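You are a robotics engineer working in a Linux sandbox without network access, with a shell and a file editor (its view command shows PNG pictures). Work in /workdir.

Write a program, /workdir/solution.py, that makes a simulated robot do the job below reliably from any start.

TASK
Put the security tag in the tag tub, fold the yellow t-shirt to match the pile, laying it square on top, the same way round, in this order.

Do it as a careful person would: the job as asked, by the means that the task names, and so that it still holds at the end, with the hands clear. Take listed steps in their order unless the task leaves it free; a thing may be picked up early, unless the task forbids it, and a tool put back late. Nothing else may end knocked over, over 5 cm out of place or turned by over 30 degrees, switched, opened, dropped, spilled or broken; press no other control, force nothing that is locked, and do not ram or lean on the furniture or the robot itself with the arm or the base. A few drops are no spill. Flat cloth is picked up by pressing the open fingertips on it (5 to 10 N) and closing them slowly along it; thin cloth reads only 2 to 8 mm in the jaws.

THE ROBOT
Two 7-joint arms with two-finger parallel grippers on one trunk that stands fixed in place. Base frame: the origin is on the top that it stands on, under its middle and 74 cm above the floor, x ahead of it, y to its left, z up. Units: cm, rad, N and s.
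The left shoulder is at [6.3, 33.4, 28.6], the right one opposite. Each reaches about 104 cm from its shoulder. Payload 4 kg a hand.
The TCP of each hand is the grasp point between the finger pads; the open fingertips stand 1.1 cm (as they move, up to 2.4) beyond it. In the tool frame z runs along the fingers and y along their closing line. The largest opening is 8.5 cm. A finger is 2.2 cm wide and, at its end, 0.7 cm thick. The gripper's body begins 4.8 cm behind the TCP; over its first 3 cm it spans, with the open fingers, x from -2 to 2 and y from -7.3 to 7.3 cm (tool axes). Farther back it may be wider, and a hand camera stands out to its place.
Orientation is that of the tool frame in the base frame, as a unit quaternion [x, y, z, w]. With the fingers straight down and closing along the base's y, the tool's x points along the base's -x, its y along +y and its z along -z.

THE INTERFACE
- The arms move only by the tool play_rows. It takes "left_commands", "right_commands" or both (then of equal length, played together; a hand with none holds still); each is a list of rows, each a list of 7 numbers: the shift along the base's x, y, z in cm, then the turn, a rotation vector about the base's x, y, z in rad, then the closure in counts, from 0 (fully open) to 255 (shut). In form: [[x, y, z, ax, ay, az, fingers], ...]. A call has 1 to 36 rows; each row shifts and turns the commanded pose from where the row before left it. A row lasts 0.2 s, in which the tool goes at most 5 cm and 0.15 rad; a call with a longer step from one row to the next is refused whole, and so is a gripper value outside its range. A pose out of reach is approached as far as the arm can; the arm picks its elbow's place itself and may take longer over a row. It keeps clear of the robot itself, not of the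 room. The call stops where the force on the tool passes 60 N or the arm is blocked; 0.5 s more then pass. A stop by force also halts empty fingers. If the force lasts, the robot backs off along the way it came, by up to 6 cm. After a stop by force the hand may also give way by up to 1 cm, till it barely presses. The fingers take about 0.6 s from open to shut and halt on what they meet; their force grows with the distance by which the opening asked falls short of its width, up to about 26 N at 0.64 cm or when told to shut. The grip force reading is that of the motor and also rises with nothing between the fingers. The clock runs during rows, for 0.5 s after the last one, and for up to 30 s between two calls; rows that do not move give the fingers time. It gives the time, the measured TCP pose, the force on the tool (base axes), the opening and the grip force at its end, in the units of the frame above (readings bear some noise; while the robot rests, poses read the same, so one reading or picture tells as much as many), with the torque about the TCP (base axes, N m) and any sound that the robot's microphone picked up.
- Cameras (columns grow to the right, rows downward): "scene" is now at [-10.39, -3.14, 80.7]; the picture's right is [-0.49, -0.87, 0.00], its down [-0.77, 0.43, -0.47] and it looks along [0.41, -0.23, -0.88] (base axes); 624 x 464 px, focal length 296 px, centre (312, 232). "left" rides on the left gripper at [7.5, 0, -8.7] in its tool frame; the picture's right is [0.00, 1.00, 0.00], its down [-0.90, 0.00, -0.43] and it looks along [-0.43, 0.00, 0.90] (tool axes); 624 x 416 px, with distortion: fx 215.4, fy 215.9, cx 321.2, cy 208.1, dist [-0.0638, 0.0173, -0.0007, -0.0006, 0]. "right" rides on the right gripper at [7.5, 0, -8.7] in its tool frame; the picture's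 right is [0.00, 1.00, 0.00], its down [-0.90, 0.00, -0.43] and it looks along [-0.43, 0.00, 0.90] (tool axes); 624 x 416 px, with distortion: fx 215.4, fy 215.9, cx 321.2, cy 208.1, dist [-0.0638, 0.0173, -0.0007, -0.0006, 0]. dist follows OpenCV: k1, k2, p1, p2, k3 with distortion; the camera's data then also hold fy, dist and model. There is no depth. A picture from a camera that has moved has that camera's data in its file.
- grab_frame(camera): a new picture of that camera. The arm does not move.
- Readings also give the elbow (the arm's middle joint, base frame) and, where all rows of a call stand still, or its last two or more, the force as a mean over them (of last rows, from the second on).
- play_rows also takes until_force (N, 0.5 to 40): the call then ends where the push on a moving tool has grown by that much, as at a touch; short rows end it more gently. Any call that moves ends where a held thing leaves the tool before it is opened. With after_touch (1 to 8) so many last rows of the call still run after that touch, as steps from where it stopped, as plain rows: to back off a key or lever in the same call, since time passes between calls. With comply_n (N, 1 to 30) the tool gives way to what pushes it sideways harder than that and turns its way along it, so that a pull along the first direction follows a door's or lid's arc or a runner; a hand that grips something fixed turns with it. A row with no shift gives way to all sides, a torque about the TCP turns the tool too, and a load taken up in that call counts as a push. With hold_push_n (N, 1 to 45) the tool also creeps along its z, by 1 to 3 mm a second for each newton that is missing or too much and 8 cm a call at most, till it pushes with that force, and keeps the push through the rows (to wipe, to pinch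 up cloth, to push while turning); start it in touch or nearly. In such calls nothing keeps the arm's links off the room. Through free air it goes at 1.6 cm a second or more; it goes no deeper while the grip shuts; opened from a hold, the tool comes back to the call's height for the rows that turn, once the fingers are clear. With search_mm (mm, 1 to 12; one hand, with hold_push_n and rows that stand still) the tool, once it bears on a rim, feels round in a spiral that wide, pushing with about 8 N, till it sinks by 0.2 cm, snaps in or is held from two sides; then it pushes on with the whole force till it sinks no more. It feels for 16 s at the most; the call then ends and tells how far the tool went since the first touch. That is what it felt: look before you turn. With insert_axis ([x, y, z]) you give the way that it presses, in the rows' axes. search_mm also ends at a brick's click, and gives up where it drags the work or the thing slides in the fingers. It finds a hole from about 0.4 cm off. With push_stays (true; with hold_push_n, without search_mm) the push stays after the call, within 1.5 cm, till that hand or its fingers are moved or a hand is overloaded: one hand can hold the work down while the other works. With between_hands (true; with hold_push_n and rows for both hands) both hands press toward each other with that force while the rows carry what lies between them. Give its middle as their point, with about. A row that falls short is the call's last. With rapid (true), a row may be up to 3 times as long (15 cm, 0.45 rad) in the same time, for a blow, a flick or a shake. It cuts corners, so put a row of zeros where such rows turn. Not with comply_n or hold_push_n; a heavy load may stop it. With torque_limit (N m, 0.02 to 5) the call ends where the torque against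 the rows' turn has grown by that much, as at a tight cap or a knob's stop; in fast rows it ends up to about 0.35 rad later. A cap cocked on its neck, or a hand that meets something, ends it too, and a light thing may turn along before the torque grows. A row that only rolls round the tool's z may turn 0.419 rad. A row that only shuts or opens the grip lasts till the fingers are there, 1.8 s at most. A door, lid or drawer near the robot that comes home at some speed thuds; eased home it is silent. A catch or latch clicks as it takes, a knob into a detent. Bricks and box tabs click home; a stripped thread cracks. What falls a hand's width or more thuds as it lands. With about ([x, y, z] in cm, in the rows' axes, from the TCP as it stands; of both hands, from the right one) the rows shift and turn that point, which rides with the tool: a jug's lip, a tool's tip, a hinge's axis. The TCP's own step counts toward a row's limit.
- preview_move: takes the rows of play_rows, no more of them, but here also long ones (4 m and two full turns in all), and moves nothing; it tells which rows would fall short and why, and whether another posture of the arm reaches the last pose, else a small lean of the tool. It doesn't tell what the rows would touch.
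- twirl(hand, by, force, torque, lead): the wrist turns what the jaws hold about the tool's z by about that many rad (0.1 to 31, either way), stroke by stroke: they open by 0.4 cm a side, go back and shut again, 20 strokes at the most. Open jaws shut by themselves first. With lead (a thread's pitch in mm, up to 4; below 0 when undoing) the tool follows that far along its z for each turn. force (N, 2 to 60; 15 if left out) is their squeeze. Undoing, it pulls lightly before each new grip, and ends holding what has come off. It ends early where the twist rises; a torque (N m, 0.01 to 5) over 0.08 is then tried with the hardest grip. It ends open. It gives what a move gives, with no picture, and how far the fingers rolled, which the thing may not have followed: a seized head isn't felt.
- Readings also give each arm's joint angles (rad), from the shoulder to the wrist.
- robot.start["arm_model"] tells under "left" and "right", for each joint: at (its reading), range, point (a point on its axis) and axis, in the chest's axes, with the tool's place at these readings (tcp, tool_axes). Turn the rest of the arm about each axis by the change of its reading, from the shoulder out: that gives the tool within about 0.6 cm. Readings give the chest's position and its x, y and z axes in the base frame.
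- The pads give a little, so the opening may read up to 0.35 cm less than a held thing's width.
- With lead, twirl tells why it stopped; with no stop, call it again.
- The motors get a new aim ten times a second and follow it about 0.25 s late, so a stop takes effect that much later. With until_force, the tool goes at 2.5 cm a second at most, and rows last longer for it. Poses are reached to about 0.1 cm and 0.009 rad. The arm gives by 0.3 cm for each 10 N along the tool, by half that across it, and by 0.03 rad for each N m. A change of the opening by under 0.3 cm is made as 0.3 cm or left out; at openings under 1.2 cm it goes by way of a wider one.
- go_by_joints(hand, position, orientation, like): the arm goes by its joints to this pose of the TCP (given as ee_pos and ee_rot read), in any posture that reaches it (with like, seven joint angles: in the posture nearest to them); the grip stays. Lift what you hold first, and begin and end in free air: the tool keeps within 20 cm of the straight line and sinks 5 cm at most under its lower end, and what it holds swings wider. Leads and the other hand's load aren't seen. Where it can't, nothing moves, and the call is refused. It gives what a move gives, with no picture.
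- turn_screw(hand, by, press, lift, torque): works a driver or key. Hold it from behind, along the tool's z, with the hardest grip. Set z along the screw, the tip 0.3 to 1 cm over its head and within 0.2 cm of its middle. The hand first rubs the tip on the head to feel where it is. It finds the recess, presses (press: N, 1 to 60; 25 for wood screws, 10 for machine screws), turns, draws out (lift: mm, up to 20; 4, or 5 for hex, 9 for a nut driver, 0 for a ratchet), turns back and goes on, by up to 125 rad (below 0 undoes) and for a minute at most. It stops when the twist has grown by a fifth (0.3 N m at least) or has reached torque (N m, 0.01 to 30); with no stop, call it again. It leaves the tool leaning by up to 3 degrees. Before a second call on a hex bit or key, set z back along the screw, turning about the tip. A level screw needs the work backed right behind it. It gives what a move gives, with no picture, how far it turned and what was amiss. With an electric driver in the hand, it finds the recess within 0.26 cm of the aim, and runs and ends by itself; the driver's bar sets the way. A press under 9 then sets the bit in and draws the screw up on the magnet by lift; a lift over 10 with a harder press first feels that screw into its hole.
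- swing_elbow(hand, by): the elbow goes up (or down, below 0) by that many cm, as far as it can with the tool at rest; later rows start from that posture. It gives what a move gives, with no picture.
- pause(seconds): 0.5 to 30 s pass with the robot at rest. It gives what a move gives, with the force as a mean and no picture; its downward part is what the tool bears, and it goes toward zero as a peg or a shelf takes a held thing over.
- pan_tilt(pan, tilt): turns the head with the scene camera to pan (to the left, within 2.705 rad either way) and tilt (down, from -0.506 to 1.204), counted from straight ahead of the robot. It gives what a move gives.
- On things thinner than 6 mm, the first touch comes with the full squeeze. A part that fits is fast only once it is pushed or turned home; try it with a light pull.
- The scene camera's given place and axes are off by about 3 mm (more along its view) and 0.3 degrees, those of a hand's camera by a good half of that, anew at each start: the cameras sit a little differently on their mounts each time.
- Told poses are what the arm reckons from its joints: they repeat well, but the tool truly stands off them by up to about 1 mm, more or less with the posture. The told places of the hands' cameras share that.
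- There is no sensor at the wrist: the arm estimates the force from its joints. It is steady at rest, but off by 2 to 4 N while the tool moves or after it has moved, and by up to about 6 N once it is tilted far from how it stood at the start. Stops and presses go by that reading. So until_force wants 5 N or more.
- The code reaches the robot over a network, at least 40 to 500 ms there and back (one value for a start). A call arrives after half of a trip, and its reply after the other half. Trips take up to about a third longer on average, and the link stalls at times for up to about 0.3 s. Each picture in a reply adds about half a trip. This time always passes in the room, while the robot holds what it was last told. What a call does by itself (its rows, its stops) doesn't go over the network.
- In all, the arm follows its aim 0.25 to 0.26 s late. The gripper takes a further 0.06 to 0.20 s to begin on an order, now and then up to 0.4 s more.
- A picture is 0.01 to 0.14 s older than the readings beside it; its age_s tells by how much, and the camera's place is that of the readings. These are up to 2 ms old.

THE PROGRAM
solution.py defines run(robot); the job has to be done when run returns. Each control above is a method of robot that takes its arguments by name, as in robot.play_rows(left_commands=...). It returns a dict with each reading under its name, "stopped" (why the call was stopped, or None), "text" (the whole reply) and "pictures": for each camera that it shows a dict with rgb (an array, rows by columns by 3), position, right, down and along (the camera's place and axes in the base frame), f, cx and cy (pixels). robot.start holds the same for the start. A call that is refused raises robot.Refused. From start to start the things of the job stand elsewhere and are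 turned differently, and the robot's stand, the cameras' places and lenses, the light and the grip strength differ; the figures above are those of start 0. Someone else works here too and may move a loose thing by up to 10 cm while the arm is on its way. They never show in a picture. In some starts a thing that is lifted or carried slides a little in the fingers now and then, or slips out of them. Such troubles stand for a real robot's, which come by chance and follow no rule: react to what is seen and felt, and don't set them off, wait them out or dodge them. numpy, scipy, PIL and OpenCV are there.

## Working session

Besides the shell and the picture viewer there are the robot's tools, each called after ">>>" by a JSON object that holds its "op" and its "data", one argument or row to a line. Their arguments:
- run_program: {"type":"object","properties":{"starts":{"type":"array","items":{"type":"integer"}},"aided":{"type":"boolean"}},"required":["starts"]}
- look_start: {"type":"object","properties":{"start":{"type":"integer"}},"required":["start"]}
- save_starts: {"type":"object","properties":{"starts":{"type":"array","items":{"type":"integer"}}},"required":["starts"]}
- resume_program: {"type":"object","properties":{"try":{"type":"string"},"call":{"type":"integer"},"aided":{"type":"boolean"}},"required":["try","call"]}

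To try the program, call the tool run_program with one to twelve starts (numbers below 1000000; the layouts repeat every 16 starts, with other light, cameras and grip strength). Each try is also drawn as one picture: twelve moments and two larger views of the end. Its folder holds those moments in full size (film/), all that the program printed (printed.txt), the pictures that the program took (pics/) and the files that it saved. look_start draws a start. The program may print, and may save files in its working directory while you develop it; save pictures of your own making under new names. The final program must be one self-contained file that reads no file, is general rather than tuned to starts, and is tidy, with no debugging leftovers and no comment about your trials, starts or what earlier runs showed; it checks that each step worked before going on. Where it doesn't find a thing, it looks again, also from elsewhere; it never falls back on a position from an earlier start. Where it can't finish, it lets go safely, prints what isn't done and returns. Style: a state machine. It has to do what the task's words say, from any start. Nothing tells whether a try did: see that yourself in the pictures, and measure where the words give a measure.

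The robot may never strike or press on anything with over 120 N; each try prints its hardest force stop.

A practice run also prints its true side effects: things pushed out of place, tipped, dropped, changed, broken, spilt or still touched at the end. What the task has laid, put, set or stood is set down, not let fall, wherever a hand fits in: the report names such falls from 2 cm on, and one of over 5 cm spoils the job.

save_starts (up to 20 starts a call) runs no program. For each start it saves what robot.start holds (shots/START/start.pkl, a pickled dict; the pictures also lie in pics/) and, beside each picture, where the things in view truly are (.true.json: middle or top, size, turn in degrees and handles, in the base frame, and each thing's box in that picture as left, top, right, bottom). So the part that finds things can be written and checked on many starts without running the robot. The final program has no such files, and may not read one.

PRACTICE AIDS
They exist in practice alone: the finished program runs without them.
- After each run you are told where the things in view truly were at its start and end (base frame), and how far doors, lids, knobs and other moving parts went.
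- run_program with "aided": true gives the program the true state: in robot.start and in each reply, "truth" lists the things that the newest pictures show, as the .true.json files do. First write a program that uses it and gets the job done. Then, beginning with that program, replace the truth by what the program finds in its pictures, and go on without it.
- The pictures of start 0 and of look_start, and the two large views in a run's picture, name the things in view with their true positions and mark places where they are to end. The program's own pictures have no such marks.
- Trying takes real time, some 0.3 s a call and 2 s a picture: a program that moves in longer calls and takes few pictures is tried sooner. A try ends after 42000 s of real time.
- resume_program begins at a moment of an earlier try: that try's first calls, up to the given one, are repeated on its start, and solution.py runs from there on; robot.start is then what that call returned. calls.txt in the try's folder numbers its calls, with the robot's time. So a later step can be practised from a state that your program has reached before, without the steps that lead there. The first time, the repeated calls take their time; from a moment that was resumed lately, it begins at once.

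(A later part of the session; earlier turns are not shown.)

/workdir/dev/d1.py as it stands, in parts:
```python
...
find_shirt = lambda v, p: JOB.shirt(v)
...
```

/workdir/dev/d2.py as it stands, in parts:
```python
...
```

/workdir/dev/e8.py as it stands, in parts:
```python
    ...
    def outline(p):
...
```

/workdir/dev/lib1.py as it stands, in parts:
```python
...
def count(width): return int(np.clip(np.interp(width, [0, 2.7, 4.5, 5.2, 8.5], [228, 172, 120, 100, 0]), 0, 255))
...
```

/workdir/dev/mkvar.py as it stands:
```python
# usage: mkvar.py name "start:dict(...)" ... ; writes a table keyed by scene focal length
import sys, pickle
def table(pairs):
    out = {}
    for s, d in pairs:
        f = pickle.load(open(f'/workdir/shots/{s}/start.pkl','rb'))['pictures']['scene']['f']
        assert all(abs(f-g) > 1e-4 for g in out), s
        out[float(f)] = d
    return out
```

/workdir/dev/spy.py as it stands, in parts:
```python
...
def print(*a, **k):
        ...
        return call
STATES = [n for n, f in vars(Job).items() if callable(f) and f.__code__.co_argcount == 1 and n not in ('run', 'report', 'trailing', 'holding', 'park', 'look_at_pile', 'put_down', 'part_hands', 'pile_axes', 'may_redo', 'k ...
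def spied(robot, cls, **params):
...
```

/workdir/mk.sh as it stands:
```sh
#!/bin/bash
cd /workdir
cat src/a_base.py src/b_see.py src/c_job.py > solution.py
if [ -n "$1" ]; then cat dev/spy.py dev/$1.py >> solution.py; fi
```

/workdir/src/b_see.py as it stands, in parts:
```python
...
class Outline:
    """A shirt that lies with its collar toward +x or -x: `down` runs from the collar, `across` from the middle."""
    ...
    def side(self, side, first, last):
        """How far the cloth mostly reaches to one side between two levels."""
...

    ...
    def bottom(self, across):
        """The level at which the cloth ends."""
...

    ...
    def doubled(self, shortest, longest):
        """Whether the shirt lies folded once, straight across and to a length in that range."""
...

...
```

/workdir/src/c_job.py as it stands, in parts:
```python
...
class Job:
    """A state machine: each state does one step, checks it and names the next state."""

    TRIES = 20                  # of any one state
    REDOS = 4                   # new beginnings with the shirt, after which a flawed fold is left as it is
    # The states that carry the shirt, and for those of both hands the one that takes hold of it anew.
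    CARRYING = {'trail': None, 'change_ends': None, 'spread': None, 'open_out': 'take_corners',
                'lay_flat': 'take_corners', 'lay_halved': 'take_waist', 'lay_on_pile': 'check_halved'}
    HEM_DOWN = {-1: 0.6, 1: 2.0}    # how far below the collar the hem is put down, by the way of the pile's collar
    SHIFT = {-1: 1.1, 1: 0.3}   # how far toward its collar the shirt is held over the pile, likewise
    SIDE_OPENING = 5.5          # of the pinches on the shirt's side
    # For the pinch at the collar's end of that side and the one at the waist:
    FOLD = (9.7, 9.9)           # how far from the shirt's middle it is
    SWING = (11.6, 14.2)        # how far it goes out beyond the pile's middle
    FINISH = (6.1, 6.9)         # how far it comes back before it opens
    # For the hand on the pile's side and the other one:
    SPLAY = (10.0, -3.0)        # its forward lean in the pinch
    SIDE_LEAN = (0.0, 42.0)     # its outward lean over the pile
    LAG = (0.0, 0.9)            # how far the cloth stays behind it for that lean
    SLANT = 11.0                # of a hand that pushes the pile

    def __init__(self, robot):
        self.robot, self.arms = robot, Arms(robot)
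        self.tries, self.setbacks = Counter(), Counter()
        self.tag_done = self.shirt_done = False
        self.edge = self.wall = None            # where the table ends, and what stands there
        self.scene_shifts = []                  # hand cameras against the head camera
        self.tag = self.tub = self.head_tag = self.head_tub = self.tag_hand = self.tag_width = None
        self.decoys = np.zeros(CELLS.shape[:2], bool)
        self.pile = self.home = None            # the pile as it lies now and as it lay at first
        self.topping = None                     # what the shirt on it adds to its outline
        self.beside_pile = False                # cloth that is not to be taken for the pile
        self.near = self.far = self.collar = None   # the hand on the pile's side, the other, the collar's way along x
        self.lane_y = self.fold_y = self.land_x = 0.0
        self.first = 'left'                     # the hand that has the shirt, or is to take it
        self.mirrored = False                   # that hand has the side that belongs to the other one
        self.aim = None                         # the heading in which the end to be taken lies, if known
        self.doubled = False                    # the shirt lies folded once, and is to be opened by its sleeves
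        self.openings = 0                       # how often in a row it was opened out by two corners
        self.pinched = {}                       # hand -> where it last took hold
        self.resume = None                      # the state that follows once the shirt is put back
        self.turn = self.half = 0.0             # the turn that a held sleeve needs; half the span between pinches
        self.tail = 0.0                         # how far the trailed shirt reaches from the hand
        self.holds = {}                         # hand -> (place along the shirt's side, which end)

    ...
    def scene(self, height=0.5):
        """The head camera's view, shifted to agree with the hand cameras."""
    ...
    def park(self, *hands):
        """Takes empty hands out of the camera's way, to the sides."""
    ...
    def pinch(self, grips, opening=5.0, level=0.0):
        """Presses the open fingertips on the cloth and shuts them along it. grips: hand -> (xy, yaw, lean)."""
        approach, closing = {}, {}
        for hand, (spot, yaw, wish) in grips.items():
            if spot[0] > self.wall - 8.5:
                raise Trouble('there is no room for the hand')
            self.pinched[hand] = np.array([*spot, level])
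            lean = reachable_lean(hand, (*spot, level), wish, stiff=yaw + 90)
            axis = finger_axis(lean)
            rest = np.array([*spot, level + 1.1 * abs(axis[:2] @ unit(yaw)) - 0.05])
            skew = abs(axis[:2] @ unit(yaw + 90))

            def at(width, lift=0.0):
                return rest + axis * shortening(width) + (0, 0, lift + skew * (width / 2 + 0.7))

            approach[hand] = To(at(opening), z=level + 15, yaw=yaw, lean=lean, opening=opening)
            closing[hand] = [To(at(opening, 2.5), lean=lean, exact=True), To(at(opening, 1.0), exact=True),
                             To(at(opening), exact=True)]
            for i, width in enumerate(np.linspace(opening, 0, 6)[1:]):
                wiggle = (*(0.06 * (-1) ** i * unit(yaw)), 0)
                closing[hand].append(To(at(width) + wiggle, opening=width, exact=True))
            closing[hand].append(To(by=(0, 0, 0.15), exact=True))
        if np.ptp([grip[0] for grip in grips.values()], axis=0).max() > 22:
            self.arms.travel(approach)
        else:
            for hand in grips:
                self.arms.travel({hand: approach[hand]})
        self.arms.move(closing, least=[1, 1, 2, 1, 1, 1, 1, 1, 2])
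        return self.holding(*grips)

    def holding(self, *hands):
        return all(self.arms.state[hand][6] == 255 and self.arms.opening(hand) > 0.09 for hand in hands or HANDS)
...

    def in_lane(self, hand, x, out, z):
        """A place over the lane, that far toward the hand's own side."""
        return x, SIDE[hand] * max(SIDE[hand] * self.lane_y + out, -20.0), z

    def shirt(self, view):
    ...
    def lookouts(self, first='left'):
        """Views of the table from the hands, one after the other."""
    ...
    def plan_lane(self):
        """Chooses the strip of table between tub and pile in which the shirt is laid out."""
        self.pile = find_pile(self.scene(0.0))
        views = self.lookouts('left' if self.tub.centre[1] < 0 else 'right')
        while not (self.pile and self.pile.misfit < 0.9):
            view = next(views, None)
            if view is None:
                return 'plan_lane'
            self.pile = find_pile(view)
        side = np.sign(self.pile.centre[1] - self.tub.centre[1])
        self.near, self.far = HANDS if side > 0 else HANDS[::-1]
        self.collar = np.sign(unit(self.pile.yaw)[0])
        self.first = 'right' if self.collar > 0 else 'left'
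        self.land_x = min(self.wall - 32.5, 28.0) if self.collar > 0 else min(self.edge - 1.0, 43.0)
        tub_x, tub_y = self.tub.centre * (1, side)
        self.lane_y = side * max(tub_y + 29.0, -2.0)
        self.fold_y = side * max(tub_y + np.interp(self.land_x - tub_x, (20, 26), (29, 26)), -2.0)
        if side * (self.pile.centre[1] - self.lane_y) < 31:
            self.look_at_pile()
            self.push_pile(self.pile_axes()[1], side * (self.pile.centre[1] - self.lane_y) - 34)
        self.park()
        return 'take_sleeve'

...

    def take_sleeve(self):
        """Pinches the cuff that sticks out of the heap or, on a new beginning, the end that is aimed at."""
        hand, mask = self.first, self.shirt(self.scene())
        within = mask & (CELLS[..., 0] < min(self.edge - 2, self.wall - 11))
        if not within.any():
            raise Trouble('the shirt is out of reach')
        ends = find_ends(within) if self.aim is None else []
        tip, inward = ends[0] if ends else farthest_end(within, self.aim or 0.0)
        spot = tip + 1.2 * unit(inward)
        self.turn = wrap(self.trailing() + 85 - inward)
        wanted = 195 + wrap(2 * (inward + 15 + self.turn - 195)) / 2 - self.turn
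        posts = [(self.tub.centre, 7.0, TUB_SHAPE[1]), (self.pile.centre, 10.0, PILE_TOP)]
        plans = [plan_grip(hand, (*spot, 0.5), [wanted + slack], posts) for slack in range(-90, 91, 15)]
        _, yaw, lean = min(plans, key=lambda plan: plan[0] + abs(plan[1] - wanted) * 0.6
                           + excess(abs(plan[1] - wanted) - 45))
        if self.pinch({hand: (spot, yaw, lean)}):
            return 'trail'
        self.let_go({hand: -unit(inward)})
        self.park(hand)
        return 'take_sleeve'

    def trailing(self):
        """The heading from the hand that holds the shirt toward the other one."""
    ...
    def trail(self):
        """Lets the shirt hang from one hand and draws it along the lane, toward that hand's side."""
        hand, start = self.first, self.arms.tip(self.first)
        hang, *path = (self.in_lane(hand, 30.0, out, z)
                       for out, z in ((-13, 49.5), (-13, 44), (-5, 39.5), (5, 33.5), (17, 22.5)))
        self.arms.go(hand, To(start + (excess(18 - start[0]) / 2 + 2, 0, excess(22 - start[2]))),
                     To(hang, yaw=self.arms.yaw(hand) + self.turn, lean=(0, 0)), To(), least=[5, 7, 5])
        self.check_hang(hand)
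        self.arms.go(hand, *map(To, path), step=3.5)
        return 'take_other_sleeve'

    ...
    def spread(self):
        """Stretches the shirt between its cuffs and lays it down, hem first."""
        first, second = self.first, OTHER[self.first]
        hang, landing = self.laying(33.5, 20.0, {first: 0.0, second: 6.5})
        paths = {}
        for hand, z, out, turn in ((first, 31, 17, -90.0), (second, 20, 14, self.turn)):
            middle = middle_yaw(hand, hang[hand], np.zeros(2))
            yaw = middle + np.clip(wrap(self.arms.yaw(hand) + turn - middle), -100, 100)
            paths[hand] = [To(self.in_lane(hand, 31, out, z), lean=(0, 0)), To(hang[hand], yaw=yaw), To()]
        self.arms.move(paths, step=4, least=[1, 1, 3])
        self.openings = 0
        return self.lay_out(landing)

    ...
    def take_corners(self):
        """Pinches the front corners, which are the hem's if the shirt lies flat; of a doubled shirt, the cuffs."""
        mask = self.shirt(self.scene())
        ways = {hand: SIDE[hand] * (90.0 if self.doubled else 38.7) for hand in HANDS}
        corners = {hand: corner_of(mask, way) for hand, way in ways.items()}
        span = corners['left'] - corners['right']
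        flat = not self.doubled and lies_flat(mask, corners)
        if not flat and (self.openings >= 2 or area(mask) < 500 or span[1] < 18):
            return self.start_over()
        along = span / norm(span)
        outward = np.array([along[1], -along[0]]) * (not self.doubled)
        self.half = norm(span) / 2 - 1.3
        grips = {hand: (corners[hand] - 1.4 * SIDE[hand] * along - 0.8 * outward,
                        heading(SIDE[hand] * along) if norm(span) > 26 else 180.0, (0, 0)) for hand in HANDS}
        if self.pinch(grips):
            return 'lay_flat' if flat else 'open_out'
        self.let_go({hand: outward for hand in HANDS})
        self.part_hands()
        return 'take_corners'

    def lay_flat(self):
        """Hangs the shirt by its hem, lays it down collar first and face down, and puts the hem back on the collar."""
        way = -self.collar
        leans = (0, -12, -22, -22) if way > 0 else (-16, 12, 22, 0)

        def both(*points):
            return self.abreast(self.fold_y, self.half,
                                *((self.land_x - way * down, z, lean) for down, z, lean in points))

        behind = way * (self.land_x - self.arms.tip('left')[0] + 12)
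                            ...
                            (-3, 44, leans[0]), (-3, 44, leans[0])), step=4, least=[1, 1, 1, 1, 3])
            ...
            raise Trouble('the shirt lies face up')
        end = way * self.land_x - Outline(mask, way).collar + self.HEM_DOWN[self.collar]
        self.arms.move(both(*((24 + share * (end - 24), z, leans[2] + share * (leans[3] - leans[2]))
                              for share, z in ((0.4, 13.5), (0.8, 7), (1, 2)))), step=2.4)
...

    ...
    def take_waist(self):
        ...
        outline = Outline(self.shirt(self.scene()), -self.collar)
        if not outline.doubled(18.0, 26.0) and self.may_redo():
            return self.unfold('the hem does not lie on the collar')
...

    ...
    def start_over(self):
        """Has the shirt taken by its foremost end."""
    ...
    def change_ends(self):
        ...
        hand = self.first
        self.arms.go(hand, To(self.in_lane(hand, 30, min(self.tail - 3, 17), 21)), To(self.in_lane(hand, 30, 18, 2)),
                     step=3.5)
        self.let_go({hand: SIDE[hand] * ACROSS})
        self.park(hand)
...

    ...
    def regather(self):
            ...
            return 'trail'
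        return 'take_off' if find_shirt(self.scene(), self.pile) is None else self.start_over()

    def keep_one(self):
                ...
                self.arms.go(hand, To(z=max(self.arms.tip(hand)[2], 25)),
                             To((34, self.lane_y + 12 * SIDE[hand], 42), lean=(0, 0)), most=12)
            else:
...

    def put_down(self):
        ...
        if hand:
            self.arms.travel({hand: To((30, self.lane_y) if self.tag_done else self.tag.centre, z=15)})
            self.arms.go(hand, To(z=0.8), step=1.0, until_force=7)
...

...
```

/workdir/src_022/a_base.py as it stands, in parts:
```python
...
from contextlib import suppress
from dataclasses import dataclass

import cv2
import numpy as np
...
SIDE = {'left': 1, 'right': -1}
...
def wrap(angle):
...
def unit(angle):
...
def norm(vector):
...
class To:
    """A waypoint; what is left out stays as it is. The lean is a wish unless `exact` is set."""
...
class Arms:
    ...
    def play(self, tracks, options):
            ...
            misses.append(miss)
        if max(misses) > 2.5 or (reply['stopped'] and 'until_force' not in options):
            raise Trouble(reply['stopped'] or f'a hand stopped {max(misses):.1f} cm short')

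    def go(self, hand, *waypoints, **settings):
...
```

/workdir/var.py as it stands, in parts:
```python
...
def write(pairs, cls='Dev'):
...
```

```bash
cd /workdir; cp -r src src_024; python - <<'EOF'
import re
def sub(path,pairs):
    s=open(path).read()
    for a,b in pairs:
        assert s.count(a)==1,(s.count(a),a)
        s=s.replace(a,b)
    open(path,'w').write(s)
sub('src/a_base.py',[
("""        if max(misses) > 2.5 or (reply['stopped'] and 'until_force' not in options):
            raise""","""        if 'until_force' not in options if reply['stopped'] else max(misses) > 2.5:
            raise"""),
("from dataclasses import dataclass\n","from dataclasses import dataclass\nfrom itertools import chain\n"),
])
sub('src/c_job.py',[
("""    HEM_DOWN = {""","""    SLEEVE = {'left': 40.0, 'right': 60.0}  # its heading from the way of trailing, with which the other cuff trails
    HEM_DOWN = {"""),
("FOLD = (9.7, 9.9) ","FOLD = (9.9, 10.1)"),("SWING = (11.6, 14.2)","SWING = (12.0, 14.6)"),("FINISH = (6.1, 6.9)","FINISH = (6.3, 7.1)"),
("""        self.lane_y = self.fold_y = self.land_x = 0.0
""","""        self.lane_x = self.lane_y = self.fold_y = self.land_x = 0.0
"""),
("""        self.pinched = {}                       # hand -> where it last took hold
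""","""        self.pinched = {}                       # hand -> where it last took hold
        self.misses = 0                         # how many pinches in a row came up empty
"""),
("""        approach, closing = {}, {}
""","""        approach, closing = {}, {}
        level -= 0.1 * min(self.misses, 2)
"""),
("""        return self.holding(*grips)

""","""        self.misses = 0 if self.holding(*grips) else self.misses + 1
        return not self.misses

    def bite(self):
        \"\"\"How far inside an end of the cloth to pinch it: farther after a miss.\"\"\"
        return 1.2 + 1.5 * (self.misses % 5)

"""),
("""    def in_lane(self, hand, x, out, z):
        \"\"\"A place over the lane, that far toward the hand's own side.\"\"\"
        return x, SIDE""","""    def in_lane(self, hand, out, z):
        \"\"\"A place over the lane, that far toward the hand's own side.\"\"\"
        return self.lane_x, SIDE"""),
("""        self.lane_y = side * max(tub_y + 29.0, -2.0)
""","""        self.lane_x, self.lane_y = min(self.edge - 12.0, 30.0), side * max(tub_y + 29.0, -2.0)
"""),
("""        hand, mask = self.first, self.shirt(self.scene())
        within =""","""        hand, mask = self.first, self.search_shirt()
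        if mask is None:
            print('the shirt is not to be seen beside the pile')
            return 'take_off' if self.tries['lay_on_pile'] else 'return_pile'
        within ="""),
("""        spot = tip + 1.2 * unit(inward)
        self.turn = wrap(self.trailing() + 85 - inward)
        wanted = 195 + wrap(2 * (inward + 15 + self.turn - 195)) / 2 - self.turn
""","""        spot = tip + self.bite() * unit(inward)
        self.turn = wrap(self.trailing() + self.SLEEVE[hand] - inward)
        wanted = 160 + wrap(2 * (inward + 15 + self.turn - 160)) / 2 - self.turn
"""),
("""    def take_sleeve(self):
""","""    def search_shirt(self):
        \"\"\"The shirt as the head camera shows it, or else a hand's.\"\"\"
        for look, view in enumerate(chain([self.scene()], self.lookouts())):
            mask = find_shirt(view, self.pile)
            if mask is not None:
                if look:
                    self.park()
                return mask
        return None

    def take_sleeve(self):
"""),
("(self.in_lane(hand, 30.0, out, z)","(self.in_lane(hand, out, z)"),
("""        spot = tip + 1.2 * unit(inward)
        if self.pinch({other""","""        spot = tip + self.bite() * unit(inward)
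        if self.pinch({other"""),
("((first, 31, 17, -90.0), ","((first, 31, 17, -5.0 - self.SLEEVE[first]), "),
("To(self.in_lane(hand, 31, out, z), lean","To(self.in_lane(hand, out, z), lean"),
("""        self.half = norm(span) / 2 - 1.3
        grips = {hand: (corners[hand] - 1.4 * SIDE[hand] * along - 0.8 * outward,
""","""        self.half = norm(span) / 2 - self.bite() - 0.1
        grips = {hand: (corners[hand] - (self.bite() + 0.2) * SIDE[hand] * along - (self.bite() - 0.4) * outward,
"""),
("""        end = way * self.land_x - Outline(mask, way).collar + self.HEM_DOWN[self.collar]
""","""        outline = Outline(mask, way)
        short = way * self.land_x - outline.collar
        # Ridges in what lies take up length, and draw the bend of the cloth out from under the hands.
        drawn = 24 - short - np.mean([outline.bottom(across) for across in (-10, 0, 10)])
        end = max(min(short, -1.6 * drawn), -4.0) + self.HEM_DOWN[self.collar]
"""),
("outline.doubled(18.0, 26.0)","outline.doubled(16.0, 26.0)"),
("""        self.arms.go(hand, To(self.in_lane(hand, 30, min(self.tail - 3, 17), 21)), To(self.in_lane(hand, 30, 18, 2)),
                     step=3.5)
""","""        self.arms.go(hand, To(self.in_lane(hand, min(self.tail - 3, 17), 21)), To(self.in_lane(hand, 18, 7)), step=3.5)
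"""),
("""        return 'take_off' if find_shirt(self.scene(), self.pile) is None else self.start_over()
""","""        return self.start_over()
"""),
("""                             To((34, self.lane_y + 12 * SIDE[hand], 42), lean=(0, 0)), most=12)""",
 """                             To(self.in_lane(hand, 12, 38), lean=(0, 0)), most=12)"""),
("To((30, self.lane_y) if self.tag_done","To((self.lane_x, self.lane_y) if self.tag_done"),
])
sub('dev/spy.py',[("'check_hang')]","'check_hang', 'bite', 'search_shirt')]")])
EOF
grep -n "in_lane" src/c_job.py | cut -c1-140; cat plan.py; cat dev/d1.py | head -30; sed -n 1,60p dev/mock.py
```

```text
153:    def in_lane(self, hand, out, z):
430:        hang, *path = (self.in_lane(hand, out, z)
462:            paths[hand] = [To(self.in_lane(hand, out, z), lean=(0, 0)), To(hang[hand], yaw=yaw), To()]
682:        self.arms.go(hand, To(self.in_lane(hand, min(self.tail - 3, 17), 21)), To(self.in_lane(hand, 18, 7)), step=3.5)
721:                             To(self.in_lane(hand, 12, 38), lean=(0, 0)), most=12)
from var import write
write([(336,{'PLAN':(('trail',1,'first'),('lay_flat',1,'left'))}),(337,{'PLAN':(('spread',1,'right'),'waist','halved')}),(338,{'PLAN':(('trail',1,'first'),('lay_halved',0,'right'),('lay_halved',1,'left'))}),
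(339,{'PLAN':(('lay_flat',1,'right'),'waist',('lay_on_pile',0,'far'))}),(340,{'PLAN':(('lay_flat',1,'left','right'),'halved')}),(342,{'PLAN':(('spread',1,'left'),('lay_halved',1,'right'))}),
(343,{'PLAN':(('lay_flat',0,'left'),('lay_flat',1,'right'),('lay_halved',1,'left'))}),(344,{'PLAN':(('trail',1,'first'),'halved')}),(345,{'PLAN':('waist',('lay_on_pile',1,'far'))}),
(346,{'PLAN':('halved',('lay_on_pile',1,'near'))}),(347,{'PLAN':(('spread',1,'left','right'),('lay_flat',1,'left'))}),(351,{'PLAN':('inspect',)})])
fault_of_fold = lambda v, p: None
class Dry(Dev):
    def holding(s, *hands): return all(s.arms.state[h][6] == 255 and h not in s.SLIPPED for h in hands or HANDS)
    SLIPPED = ()
    def pinch(s, *a, **k):
        s.SLIPPED = (); return Job.pinch(s, *a, **k)
    def check_halved(s): return s.unfold('forced') if s.due('halved') else 'fetch_pile'
    def take_sleeve(s):
        if s.aim is None: s.aim = -90.0*SIDE[s.first]
        return Job.take_sleeve(s)
    def shirt(s, view):
        st = s.robot.state; X = s.land_x; y = s.fold_y
        if st in ('take_sleeve', 'take_other_sleeve', 'regather'): X = 35; y = s.lane_y; half = [(8, 0), (14, 5), (8, 10)]; sg = 1
        elif st == 'take_corners' and not s.doubled: X = min(s.edge-2, 41); y = s.lane_y; half = [(15.6, 0), (15.6, 22)]; sg = 1
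        elif st in ('lay_flat', 'take_waist', 'take_corners'): sg = -s.collar; half = [(5.5, 0), (14, 5), (20, 9), (19, 17), (15.7, 17), (15.7, 21.5)]
        else: sg = s.collar; X = (26.0 if sg > 0 else min(s.edge - 0.7, 42.0)) + sg*22.2; half = [(5.5, 0), (5.5, 1), (15.7, 1), (15.7, 6), (21, 9), (19, 17), (15.7, 17), (15.7, 22.2)]
        P = [(X-sg*d, y+u) for u, d in half]+[(X-sg*d, y-u) for u, d in half[::-1]]
        m = np.zeros(CELLS.shape[:2], np.uint8); cv2.fillPoly(m, [np.round((np.array(P)-CELLS[0,0])/CELL).astype(np.int32)[:, ::-1]], 1)
        view.print_on = lambda b: b & False
        return m > 0
find_shirt = lambda v, p: JOB.shirt(v)
def run(robot): spied(robot, Dry, **(variant(robot, TABLE) if 'TABLE' in globals() else {}))
import sys, pickle, json, glob, numpy as np, os
from scipy.spatial.transform import Rotation as Rot
sys.path.insert(0,'/workdir')
import solution as S
class Mock:
    class Refused(Exception): pass
    def __init__(s, k):
        s.start = pickle.load(open(f'/workdir/shots/{k}/start.pkl','rb'))
        s.st = dict(s.start); s.t = 0; s.wound = {h: S.Arms(s).yaw(h) for h in S.HANDS}
    def rep(s): return {**s.st, 't': round(s.t,1), 'stopped': None, 'text': ''}
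    def play_rows(s, left_commands=None, right_commands=None, **kw):
        n = len(left_commands or right_commands); assert 1 <= n <= 36
        worst = 99; notes = set()
        for i in range(n):
            for h, rows in (('left', left_commands), ('right', right_commands)):
                if not rows: continue
                assert len(rows) == n
                r = rows[i]; assert np.linalg.norm(r[:3]) <= 5.0001 and np.linalg.norm(r[3:6]) <= .15, r
                s.st[h+'_ee_pos'] = list(np.array(s.st[h+'_ee_pos'])+r[:3])
                s.st[h+'_ee_rot'] = (Rot.from_rotvec(r[3:6])*Rot.from_quat(s.st[h+'_ee_rot'])).as_quat()
                s.st[h+'_grip_width'] = (2.0 if 'tag' in getattr(s, 'spy').state else 0.3) if r[6] > 230 else 5
                yaw, lean = S.yaw_and_lean(Rot.from_quat(s.st[h+'_ee_rot'])); tip = np.array(s.st[h+'_ee_pos'])+2.4*S.finger_axis(lean)
                s.wound[h] += S.wrap(yaw-s.wound[h]); d = s.wound[h]-S.middle_yaw(h, tip, lean)
                q = list(s.st[h+'_joint angles']); q[6] = -S.SIDE[h]*np.radians(d); s.st[h+'_joint angles'] = q
                if abs(d) > 128: notes.add(f'YAW {h} {round(d/10)*10}')
                if np.hypot(*lean) > 50: notes.add(f'LEAN {h} {round(np.hypot(*lean)/10)*10}')
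                st = S.strain(h, tip, lean[None])[0]
                if st > 1.5: notes.add(f'STRAIN {h} {round(st/2)*2}')
            def balls(h):
                R = Rot.from_quat(s.st[h+'_ee_rot']); p = np.array(s.st[h+'_ee_pos'])
                B = np.array([[0,0,0,2.5],[0,3.5,-6,3],[0,-3.5,-6,3],[0,0,-11,4.5],[7.5,0,-9,2.5],[-6,0,-10,2],[0,0,-18,4.7],[5.5,0,-18,3.5],[0,0,-25,4.7],[0,0,-31,5.5]])
                return p+R.apply(B[:,:3]), B[:,3]
            (a, ra), (c, rc) = balls('left'), balls('right')
            far = max((a[:,0]+ra).max(), (c[:,0]+rc).max())
            if (S.JOB.wall or 99) < far+0.5: notes.add(f'WALL {round(far-S.JOB.wall)}')
            worst = min(worst, (np.linalg.norm(a[:,None]-c[None],axis=2)-ra[:,None]-rc[None]).min())
        if worst < 1.5: notes.add(f'CLEARANCE {worst:.1f}')
        if notes: S.print('   NOTE', s.spy.state, *sorted(notes))
        for h in ('left','right'): s.st[h+'_ee_pos'] = np.round(s.st[h+'_ee_pos'],3).tolist()
        s.t += n*.2+.5
        return s.rep()
    def go_by_joints(s, **k): return s.rep()
    def grab_frame(s, camera):
        return {**s.rep(), 'pictures': {camera: s.start['pictures']['scene']}}
    def pan_tilt(s, **k): return s.rep()
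    def pause(s, seconds): s.t += seconds; return s.rep()

if __name__ == '__main__':
    os.chdir('/workdir'); import t_see; os.makedirs('/tmp/mock', exist_ok=True); os.chdir('/tmp/mock')
    S.tub_holds_tag = lambda v: v.eye[2] < 999 and S.JOB.tries['place_tag'] > 0
    S.find_pile = lambda v, h=0, w=0: S.Box(S.JOB.pile.centre.copy(), PY, 0.3) if S.JOB.pile else S.Box(np.array(PC), PY, 0.3)
    S.find_topped_pile = lambda v, p: S.Box(p.centre.copy(), p.yaw, 0.3)
    ji = S.Job.__init__
    def jh(self, r): ji(self, r); S.JOB = self
    S.Job.__init__ = jh
    S.find_tag = lambda v, w=None: S.Box(np.array(G['tag']['centre'][:2]), G['tag']['yaw'], 0.3)
    S.find_tub = lambda v: S.Box(np.array(TUB[k][:2]), TUB[k][2], 0.3)
    S.front_edge = lambda v, y: 58.6 if k in (4,9,11) else 63.8 if k in (2,3,14) else 45 if k in (0,7,10,12) else 39.5
    from t_see import truth_of
    TUB = {0:(27.6,-39.1,2),1:(22.4,-28.5,173),2:(19.3,26.7,119),3:(17.8,21,15),4:(19.9,19.1,-90),5:(10.1,-19.1,90),6:(10.1,-19.1,90),7:(15.1,-19.1,90),8:(10.1,-19.1,90),9:(19.9,19.1,-90),10:(24.7,-52.8,-5),11:(19.9,19.1,-90),12:(22.8,-21.4,9),13:(10.1,-19.1,90),15:(28,-18.5,12)}
```

```bash
cd /workdir; echo 'def run(robot): spied(robot, Dev)' > /tmp/tail.py; grep -v "^TABLE\|^def run" dev/d2.py > dev/d3.py; cat /tmp/tail.py >> dev/d3.py; cat > plan.py <<'EOF'
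from var import write
write([(336,{}),(337,{}),(338,{}),(339,{}),(340,{}),(342,{}),(343,{}),(344,{}),(345,{}),(346,{}),(347,{}),(351,{})])
EOF
python plan.py; cat var.py; ./mk.sh d1; head -c 300 dev/d2.py; sed -n 60,80p dev/mock.py
```

```text
import sys; sys.path.insert(0,'/workdir/dev')
from mkvar import table
def write(pairs, cls='Dev'):
    open('/workdir/dev/d2.py','w').write(f"TABLE = {table(pairs)!r}\ndef run(robot): spied(robot, {cls}, **variant(robot, TABLE))\n")
TABLE = {240.3: {}, 266.1: {}, 322.4: {}, 243.1: {}, 245.4: {}, 312.3: {}, 245.8: {}, 242.4: {}, 243.7: {}, 255.3: {}, 236.0: {}, 242.0: {}}
def run(robot): spied(robot, Dev, **variant(robot, TABLE))
    TUB = {0:(27.6,-39.1,2),1:(22.4,-28.5,173),2:(19.3,26.7,119),3:(17.8,21,15),4:(19.9,19.1,-90),5:(10.1,-19.1,90),6:(10.1,-19.1,90),7:(15.1,-19.1,90),8:(10.1,-19.1,90),9:(19.9,19.1,-90),10:(24.7,-52.8,-5),11:(19.9,19.1,-90),12:(22.8,-21.4,9),13:(10.1,-19.1,90),15:(28,-18.5,12)}
    PILE = {0:(26.8,25.7,174),1:(9.9,51.8,165),2:(25.8,-51.8,-14),3:(22,-51,0),4:(11.6,-57.5,2),5:(12.6,51.4,170),6:(17.3,52,178),7:(22.3,63.5,193),8:(18,57,180),9:(24.3,-60.9,18),10:(25.7,10.6,177),11:(8.2,-49.8,-4),12:(25.3,58.6,191),13:(6.2,59,149),14:(28.7,-44.5,0),15:(12.3,59,160)}
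    init = S.Spy.__init__
    def hook(self, robot): init(self, robot); robot.spy = self
    S.Spy.__init__ = hook
    for k in map(int, sys.argv[1:]):
        open('log.txt','w').close()
        k0, k = k, k % 16
        G = truth_of(sum((json.load(open(f))['things'] for f in glob.glob(f'/workdir/shots/{k}/pics/*.true.json')), [])); PC, PY = PILE[k][:2], PILE[k][2]
        if k not in TUB: TUB[k] = (*G['tub']['centre'][:2], G['tub']['yaw']) if 'tub' in G else (10.1,-19.1,90)
        m = Mock(k0); S.run(m)
        L = open('log.txt').read().split('\n'); os.system(f'cp log.txt log{k}.txt')
        print('=====', k0, 't', round(m.t), ' '.join(l[3:] for l in L if l.startswith('== ')))
        crash = False
        for i, l in enumerate(L):
            crash |= l.startswith('CRASH')
            if crash: print(l)
            elif l.startswith('   NOTE'): print(l, '|', next((x for x in L[i:] if x.startswith('#')), '')[:150])
```

```bash
cd /workdir; cat dev/d3.py; ./mk.sh d1; head -1 dev/d2.py >> solution.py; cd dev; timeout 500 python mock.py 336 337 338 342 346 347 | cut -c1-260 | head -40
```

```text
def run(robot): spied(robot, Dev)
===== 336 t 182 survey take_tag place_tag check_tag plan_lane take_sleeve trail take_other_sleeve spread take_corners lay_flat take_waist lay_halved check_halved fetch_pile take_side lay_on_pile inspect return_pile finish
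   NOTE survey YAW left -130 YAW left -140 YAW right -130 YAW right -140 YAW right -150 | #1 t=5.9 real=0   l [40.0,58.0,28.0] 195 [0,0] F0 w5 q[0.7,0.6,0.0,0.9,-0.0,1.7,0.4] n27 r [40.0,-58.0,28.0] 165 [0,0] F0 w5 q[0.8,0.4,1.5,1.7,-0.4,1.
   NOTE take_side CLEARANCE 0.8 | #73 t=135.1 real=0   r [40.1,-12.2,15.0] 180 [-3,0] F0 w5 q[0.8,0.4,1.5,1.7,-0.4,1.4,-0.5] n12
   NOTE take_side CLEARANCE 0.8 | #75 t=138.2 real=0   l [23.9,-11.9,0.3] 180 [10,0] F0 w0.3 q[0.7,0.6,0.0,0.9,-0.0,1.7,-1.3] n13 r [40.0,-12.2,0.2] 180 [-3,0] F0 w0.3 q[0.8,0.4,1.5,1.
   NOTE lay_on_pile CLEARANCE 0.8 | #76 t=141.1 real=0   l [21.4,6.0,32.5] 180 [-2,6] F0 w0.3 q[0.7,0.6,0.0,0.9,-0.0,1.7,-1.1] n12 r [37.5,5.9,32.5] 180 [3,33] F0 w0.3 q[0.8,0.4,1.5,1.7,
   NOTE lay_on_pile CLEARANCE 1.0 | #77 t=143.6 real=0   l [18.6,25.4,38.8] 174 [-12,12] F0 w0.3 q[0.7,0.6,0.0,0.9,-0.0,1.7,-0.5] n10 r [34.8,23.7,38.8] 174 [4,42] F0 w0.3 q[0.8,0.4,1.5,
   NOTE lay_on_pile CLEARANCE -0.7 | #78 t=146.9 real=0   l [20.7,44.7,21.3] 174 [-12,12] F0 w0.3 q[0.7,0.6,0.0,0.9,-0.0,1.7,0.3] n14 r [37.1,45.6,21.3] 174 [4,42] F0 w0.3 q[0.8,0.4,1.5,1
   NOTE lay_on_pile CLEARANCE -0.4 | #80 t=150.0 real=0   l [18.8,26.5,8.5] 174 [-12,12] F0 w0.3 q[0.7,0.6,0.0,0.9,-0.0,1.7,-0.5] n13 r [34.8,23.2,8.5] 174 [4,42] F0 w0.3 q[0.8,0.4,1.5,1.
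===== 337 t 220 survey take_tag place_tag check_tag plan_lane take_sleeve trail take_other_sleeve spread take_corners lay_flat take_waist lay_halved check_halved fetch_pile take_side lay_on_pile inspect return_pile finish
   NOTE survey YAW left -130 YAW left -140 YAW left -150 YAW right 130 YAW right 140 YAW right 150 YAW right 160 YAW right 170 | #1 t=6.5 real=0   l [40.0,58.0,28.0] 195 [0,0] F0 w5 q[0.3,0.4,-0.4,1.4,0.1,1.4,0.4] n30 r [40.0,-58.0,28.0] 165 [0,0] F0 w5 q[-0.8
   NOTE take_side CLEARANCE 0.8 | #75 t=156.1 real=0   r [36.9,-9.6,15.0] 180 [-3,0] F0 w5 q[-0.8,0.7,-1.5,1.6,0.7,1.5,-0.6] n12
   NOTE take_side CLEARANCE 0.8 | #77 t=159.2 real=0   l [20.7,-9.4,0.3] 180 [10,0] F0 w0.3 q[0.3,0.4,-0.4,1.4,0.1,1.4,-1.4] n13 r [36.8,-9.6,0.2] 180 [-3,0] F0 w0.3 q[-0.8,0.7,-1.5,1.
   NOTE lay_on_pile CLEARANCE 0.4 | #78 t=162.1 real=0   l [19.7,7.8,32.5] 180 [-4,4] F0 w0.3 q[0.3,0.4,-0.4,1.4,0.1,1.4,-1.1] n12 r [35.8,7.7,32.5] 180 [8,32] F0 w0.3 q[-0.8,0.7,-1.5,1.
   NOTE lay_on_pile CLEARANCE 0.4 | #79 t=164.6 real=0   l [18.8,27.3,38.8] 165 [-16,8] F0 w0.3 q[0.3,0.4,-0.4,1.4,0.1,1.4,-0.2] n10 r [34.5,23.1,38.8] 165 [11,41] F0 w0.3 q[-0.8,0.7,-1.
   NOTE lay_on_pile CLEARANCE 0.2 | #80 t=167.9 real=0   l [23.8,46.2,21.3] 165 [-16,8] F0 w0.3 q[0.3,0.4,-0.4,1.4,0.1,1.4,0.6] n14 r [40.2,44.5,21.3] 165 [11,41] F0 w0.3 q[-0.8,0.7,-1.5
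   NOTE lay_on_pile CLEARANCE 0.2 | #82 t=171.0 real=0   l [19.1,28.5,8.5] 165 [-16,8] F0 w0.3 q[0.3,0.4,-0.4,1.4,0.1,1.4,-0.1] n13 r [34.3,22.7,8.5] 165 [11,41] F0 w0.3 q[-0.8,0.7,-1.5,
===== 338 t 184 survey take_tag place_tag check_tag plan_lane take_sleeve trail take_other_sleeve spread take_corners lay_flat take_waist lay_halved check_halved fetch_pile take_side lay_on_pile inspect return_pile finish
   NOTE survey YAW left 130 YAW left 140 YAW left 150 YAW right 130 | #1 t=5.9 real=0   l [40.0,58.0,28.0] 195 [0,0] F0 w5 q[0.1,0.4,0.7,1.6,-0.2,1.3,0.4] n27 r [40.0,-58.0,28.0] 165 [0,0] F0 w5 q[0.8,0.3,0.1,1.3,-0.0,1.
   NOTE spread YAW right -130 YAW right -140 | #25 t=60.3 real=0   l [19.5,11.7,1.5] 90 [-2,0] F0 w0.3 q[0.1,0.4,0.7,1.6,-0.2,1.3,0.6] n16 r [19.5,-16.3,1.5] 100 [-2,-8] F0 w0.3 q[0.8,0.3,0.1,1.3,-
   NOTE spread YAW right -130 YAW right -140 | #26 t=62.2 real=0   l [19.7,12.8,10.6] 90 [-2,0] F0 w5 q[0.1,0.4,0.7,1.6,-0.2,1.3,0.6] n7 r [19.7,-16.7,10.5] 100 [-2,-8] F0 w5 q[0.8,0.3,0.1,1.3,-0.0
   NOTE spread YAW right -130 | #27 t=66.7 real=0   l [40.0,58.0,28.0] 195 [0,0] F0 w5 q[0.1,0.4,0.7,1.6,-0.2,1.3,0.4] n20 r [40.0,-58.0,28.0] 165 [0,0] F0 w5 q[0.8,0.3,0.1,1.3,-0.0,
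   NOTE take_side CLEARANCE 0.8 | #60 t=137.1 real=0   l [44.0,7.6,15.0] 180 [-3,0] F0 w5 q[0.1,0.4,0.7,1.6,-0.2,1.3,-0.6] n12
   NOTE take_side CLEARANCE 0.8 | #61 t=140.2 real=0   l [43.9,7.6,0.2] 180 [-3,0] F0 w0.3 q[0.1,0.4,0.7,1.6,-0.2,1.3,-0.6] n13 r [27.8,7.8,0.3] 180 [10,0] F0 w0.3 q[0.8,0.3,0.1,1.3,-0
   NOTE lay_on_pile CLEARANCE 0.9 | #62 t=143.1 real=0   l [41.6,-9.5,32.5] 180 [-8,-33] F0 w0.3 q[0.1,0.4,0.7,1.6,-0.2,1.3,-0.5] n12 r [25.5,-9.4,32.5] 180 [1,-1] F0 w0.3 q[0.8,0.3,0.1,
===== 342 t 209 survey take_tag place_tag check_tag plan_lane take_sleeve trail take_other_sleeve spread take_corners lay_flat take_waist lay_halved check_halved fetch_pile take_side lay_on_pile inspect return_pile finish
   NOTE survey YAW left -130 YAW left -140 YAW left -150 YAW right 130 YAW right 140 YAW right 150 | #1 t=5.7 real=0   l [40.0,58.0,28.0] 195 [0,0] F0 w5 q[-0.1,0.2,-0.6,1.7,0.1,1.3,0.4] n26 r [40.0,-58.0,28.0] 165 [0,0] F0 w5 q[-0.2,0.3,-0.8,1.4,0.2,
   NOTE take_side CLEARANCE 0.8 | #67 t=150.7 real=0   r [36.9,-3.2,15.0] 180 [-3,0] F0 w5 q[-0.2,0.3,-0.8,1.4,0.2,1.5,-0.7] n15
   NOTE take_side CLEARANCE 0.8 | #68 t=153.8 real=0   l [20.7,-3.0,0.3] 180 [10,0] F0 w0.3 q[-0.1,0.2,-0.6,1.7,0.1,1.3,-1.3] n13 r [36.8,-3.2,0.2] 180 [-3,0] F0 w0.3 q[-0.2,0.3,-0.8,1
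   NOTE lay_on_pile CLEARANCE 0.8 | #69 t=156.7 real=0   l [20.5,13.9,32.5] 180 [-4,4] F0 w0.3 q[-0.1,0.2,-0.6,1.7,0.1,1.3,-0.9] n12 r [36.6,13.8,32.5] 180 [2,38] F0 w0.3 q[-0.2,0.3,-0.8
   NOTE lay_on_pile CLEARANCE 0.6 | #70 t=159.2 real=0   l [20.2,31.7,38.8] 178 [-16,8] F0 w0.3 q[-0.1,0.2,-0.6,1.7,0.1,1.3,-0.2] n10 r [36.4,31.1,38.8] 178 [4,48] F0 w0.3 q[-0.2,0.3,-0.
   NOTE lay_on_pile CLEARANCE 0.0 | #71 t=162.5 real=0   l [20.9,51.2,21.3] 178 [-16,8] F0 w0.3 q[-0.1,0.2,-0.6,1.7,0.1,1.3,0.5] n14 r [37.2,53.2,21.3] 178 [4,48] F0 w0.3 q[-0.2,0.3,-0.8
   NOTE lay_on_pile CLEARANCE 0.1 | #73 t=165.6 real=0   l [20.2,32.9,8.5] 178 [-16,8] F0 w0.3 q[-0.1,0.2,-0.6,1.7,0.1,1.3,-0.2] n13 r [36.4,30.6,8.5] 178 [4,48] F0 w0.3 q[-0.2,0.3,-0.8,
===== 346 t 188 survey take_tag place_tag check_tag plan_lane take_sleeve trail take_other_sleeve spread take_corners lay_flat take_waist lay_halved check_halved fetch_pile take_side lay_on_pile inspect return_pile finish
   NOTE survey YAW left -130 YAW right -130 YAW right -140 | #1 t=5.9 real=0   l [40.0,58.0,28.0] 195 [0,0] F0 w5 q[0.7,0.7,-0.2,0.9,0.1,1.6,0.4] n27 r [40.0,-58.0,28.0] 165 [0,0] F0 w5 q[-0.5,0.4,0.3,1.4,-0.1,1
   NOTE take_side CLEARANCE 0.8 | #61 t=137.9 real=0   r [40.1,-12.2,15.0] 180 [-3,0] F0 w5 q[-0.5,0.4,0.3,1.4,-0.1,1.4,-0.5] n12
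   NOTE take_side CLEARANCE 0.8 | #62 t=141.0 real=0   l [23.9,-11.9,0.3] 180 [10,0] F0 w0.3 q[0.7,0.7,-0.2,0.9,0.1,1.6,-1.3] n13 r [40.0,-12.2,0.2] 180 [-3,0] F0 w0.3 q[-0.5,0.4,0.3,1
   NOTE lay_on_pile CLEARANCE 0.8 | #63 t=143.9 real=0   l [21.2,6.0,32.5] 180 [-4,3] F0 w0.3 q[0.7,0.7,-0.2,0.9,0.1,1.6,-1.0] n12 r [37.3,5.9,32.5] 180 [1,33] F0 w0.3 q[-0.5,0.4,0.3,1.4
   NOTE lay_on_pile CLEARANCE 0.7 | #64 t=146.4 real=0   l [18.4,24.9,38.8] 177 [-16,6] F0 w0.3 q[0.7,0.7,-0.2,0.9,0.1,1.6,-0.4] n10 r [34.6,24.1,38.8] 177 [2,42] F0 w0.3 q[-0.5,0.4,0.3,
   NOTE lay_on_pile CLEARANCE 0.3 | #65 t=149.7 real=0   l [19.4,44.4,21.3] 177 [-16,6] F0 w0.3 q[0.7,0.7,-0.2,0.9,0.1,1.6,0.4] n14 r [35.8,46.1,21.3] 177 [2,42] F0 w0.3 q[-0.5,0.4,0.3,1
   NOTE lay_on_pile CLEARANCE 0.4 | #67 t=152.8 real=0   l [18.4,26.1,8.5] 177 [-16,6] F0 w0.3 q[0.7,0.7,-0.2,0.9,0.1,1.6,-0.4] n13 r [34.6,23.6,8.5] 177 [2,42] F0 w0.3 q[-0.5,0.4,0.3,1.
```

```bash
cd /workdir; ./mk.sh d3; python -c "import solution"
```

```text
(no output)
```

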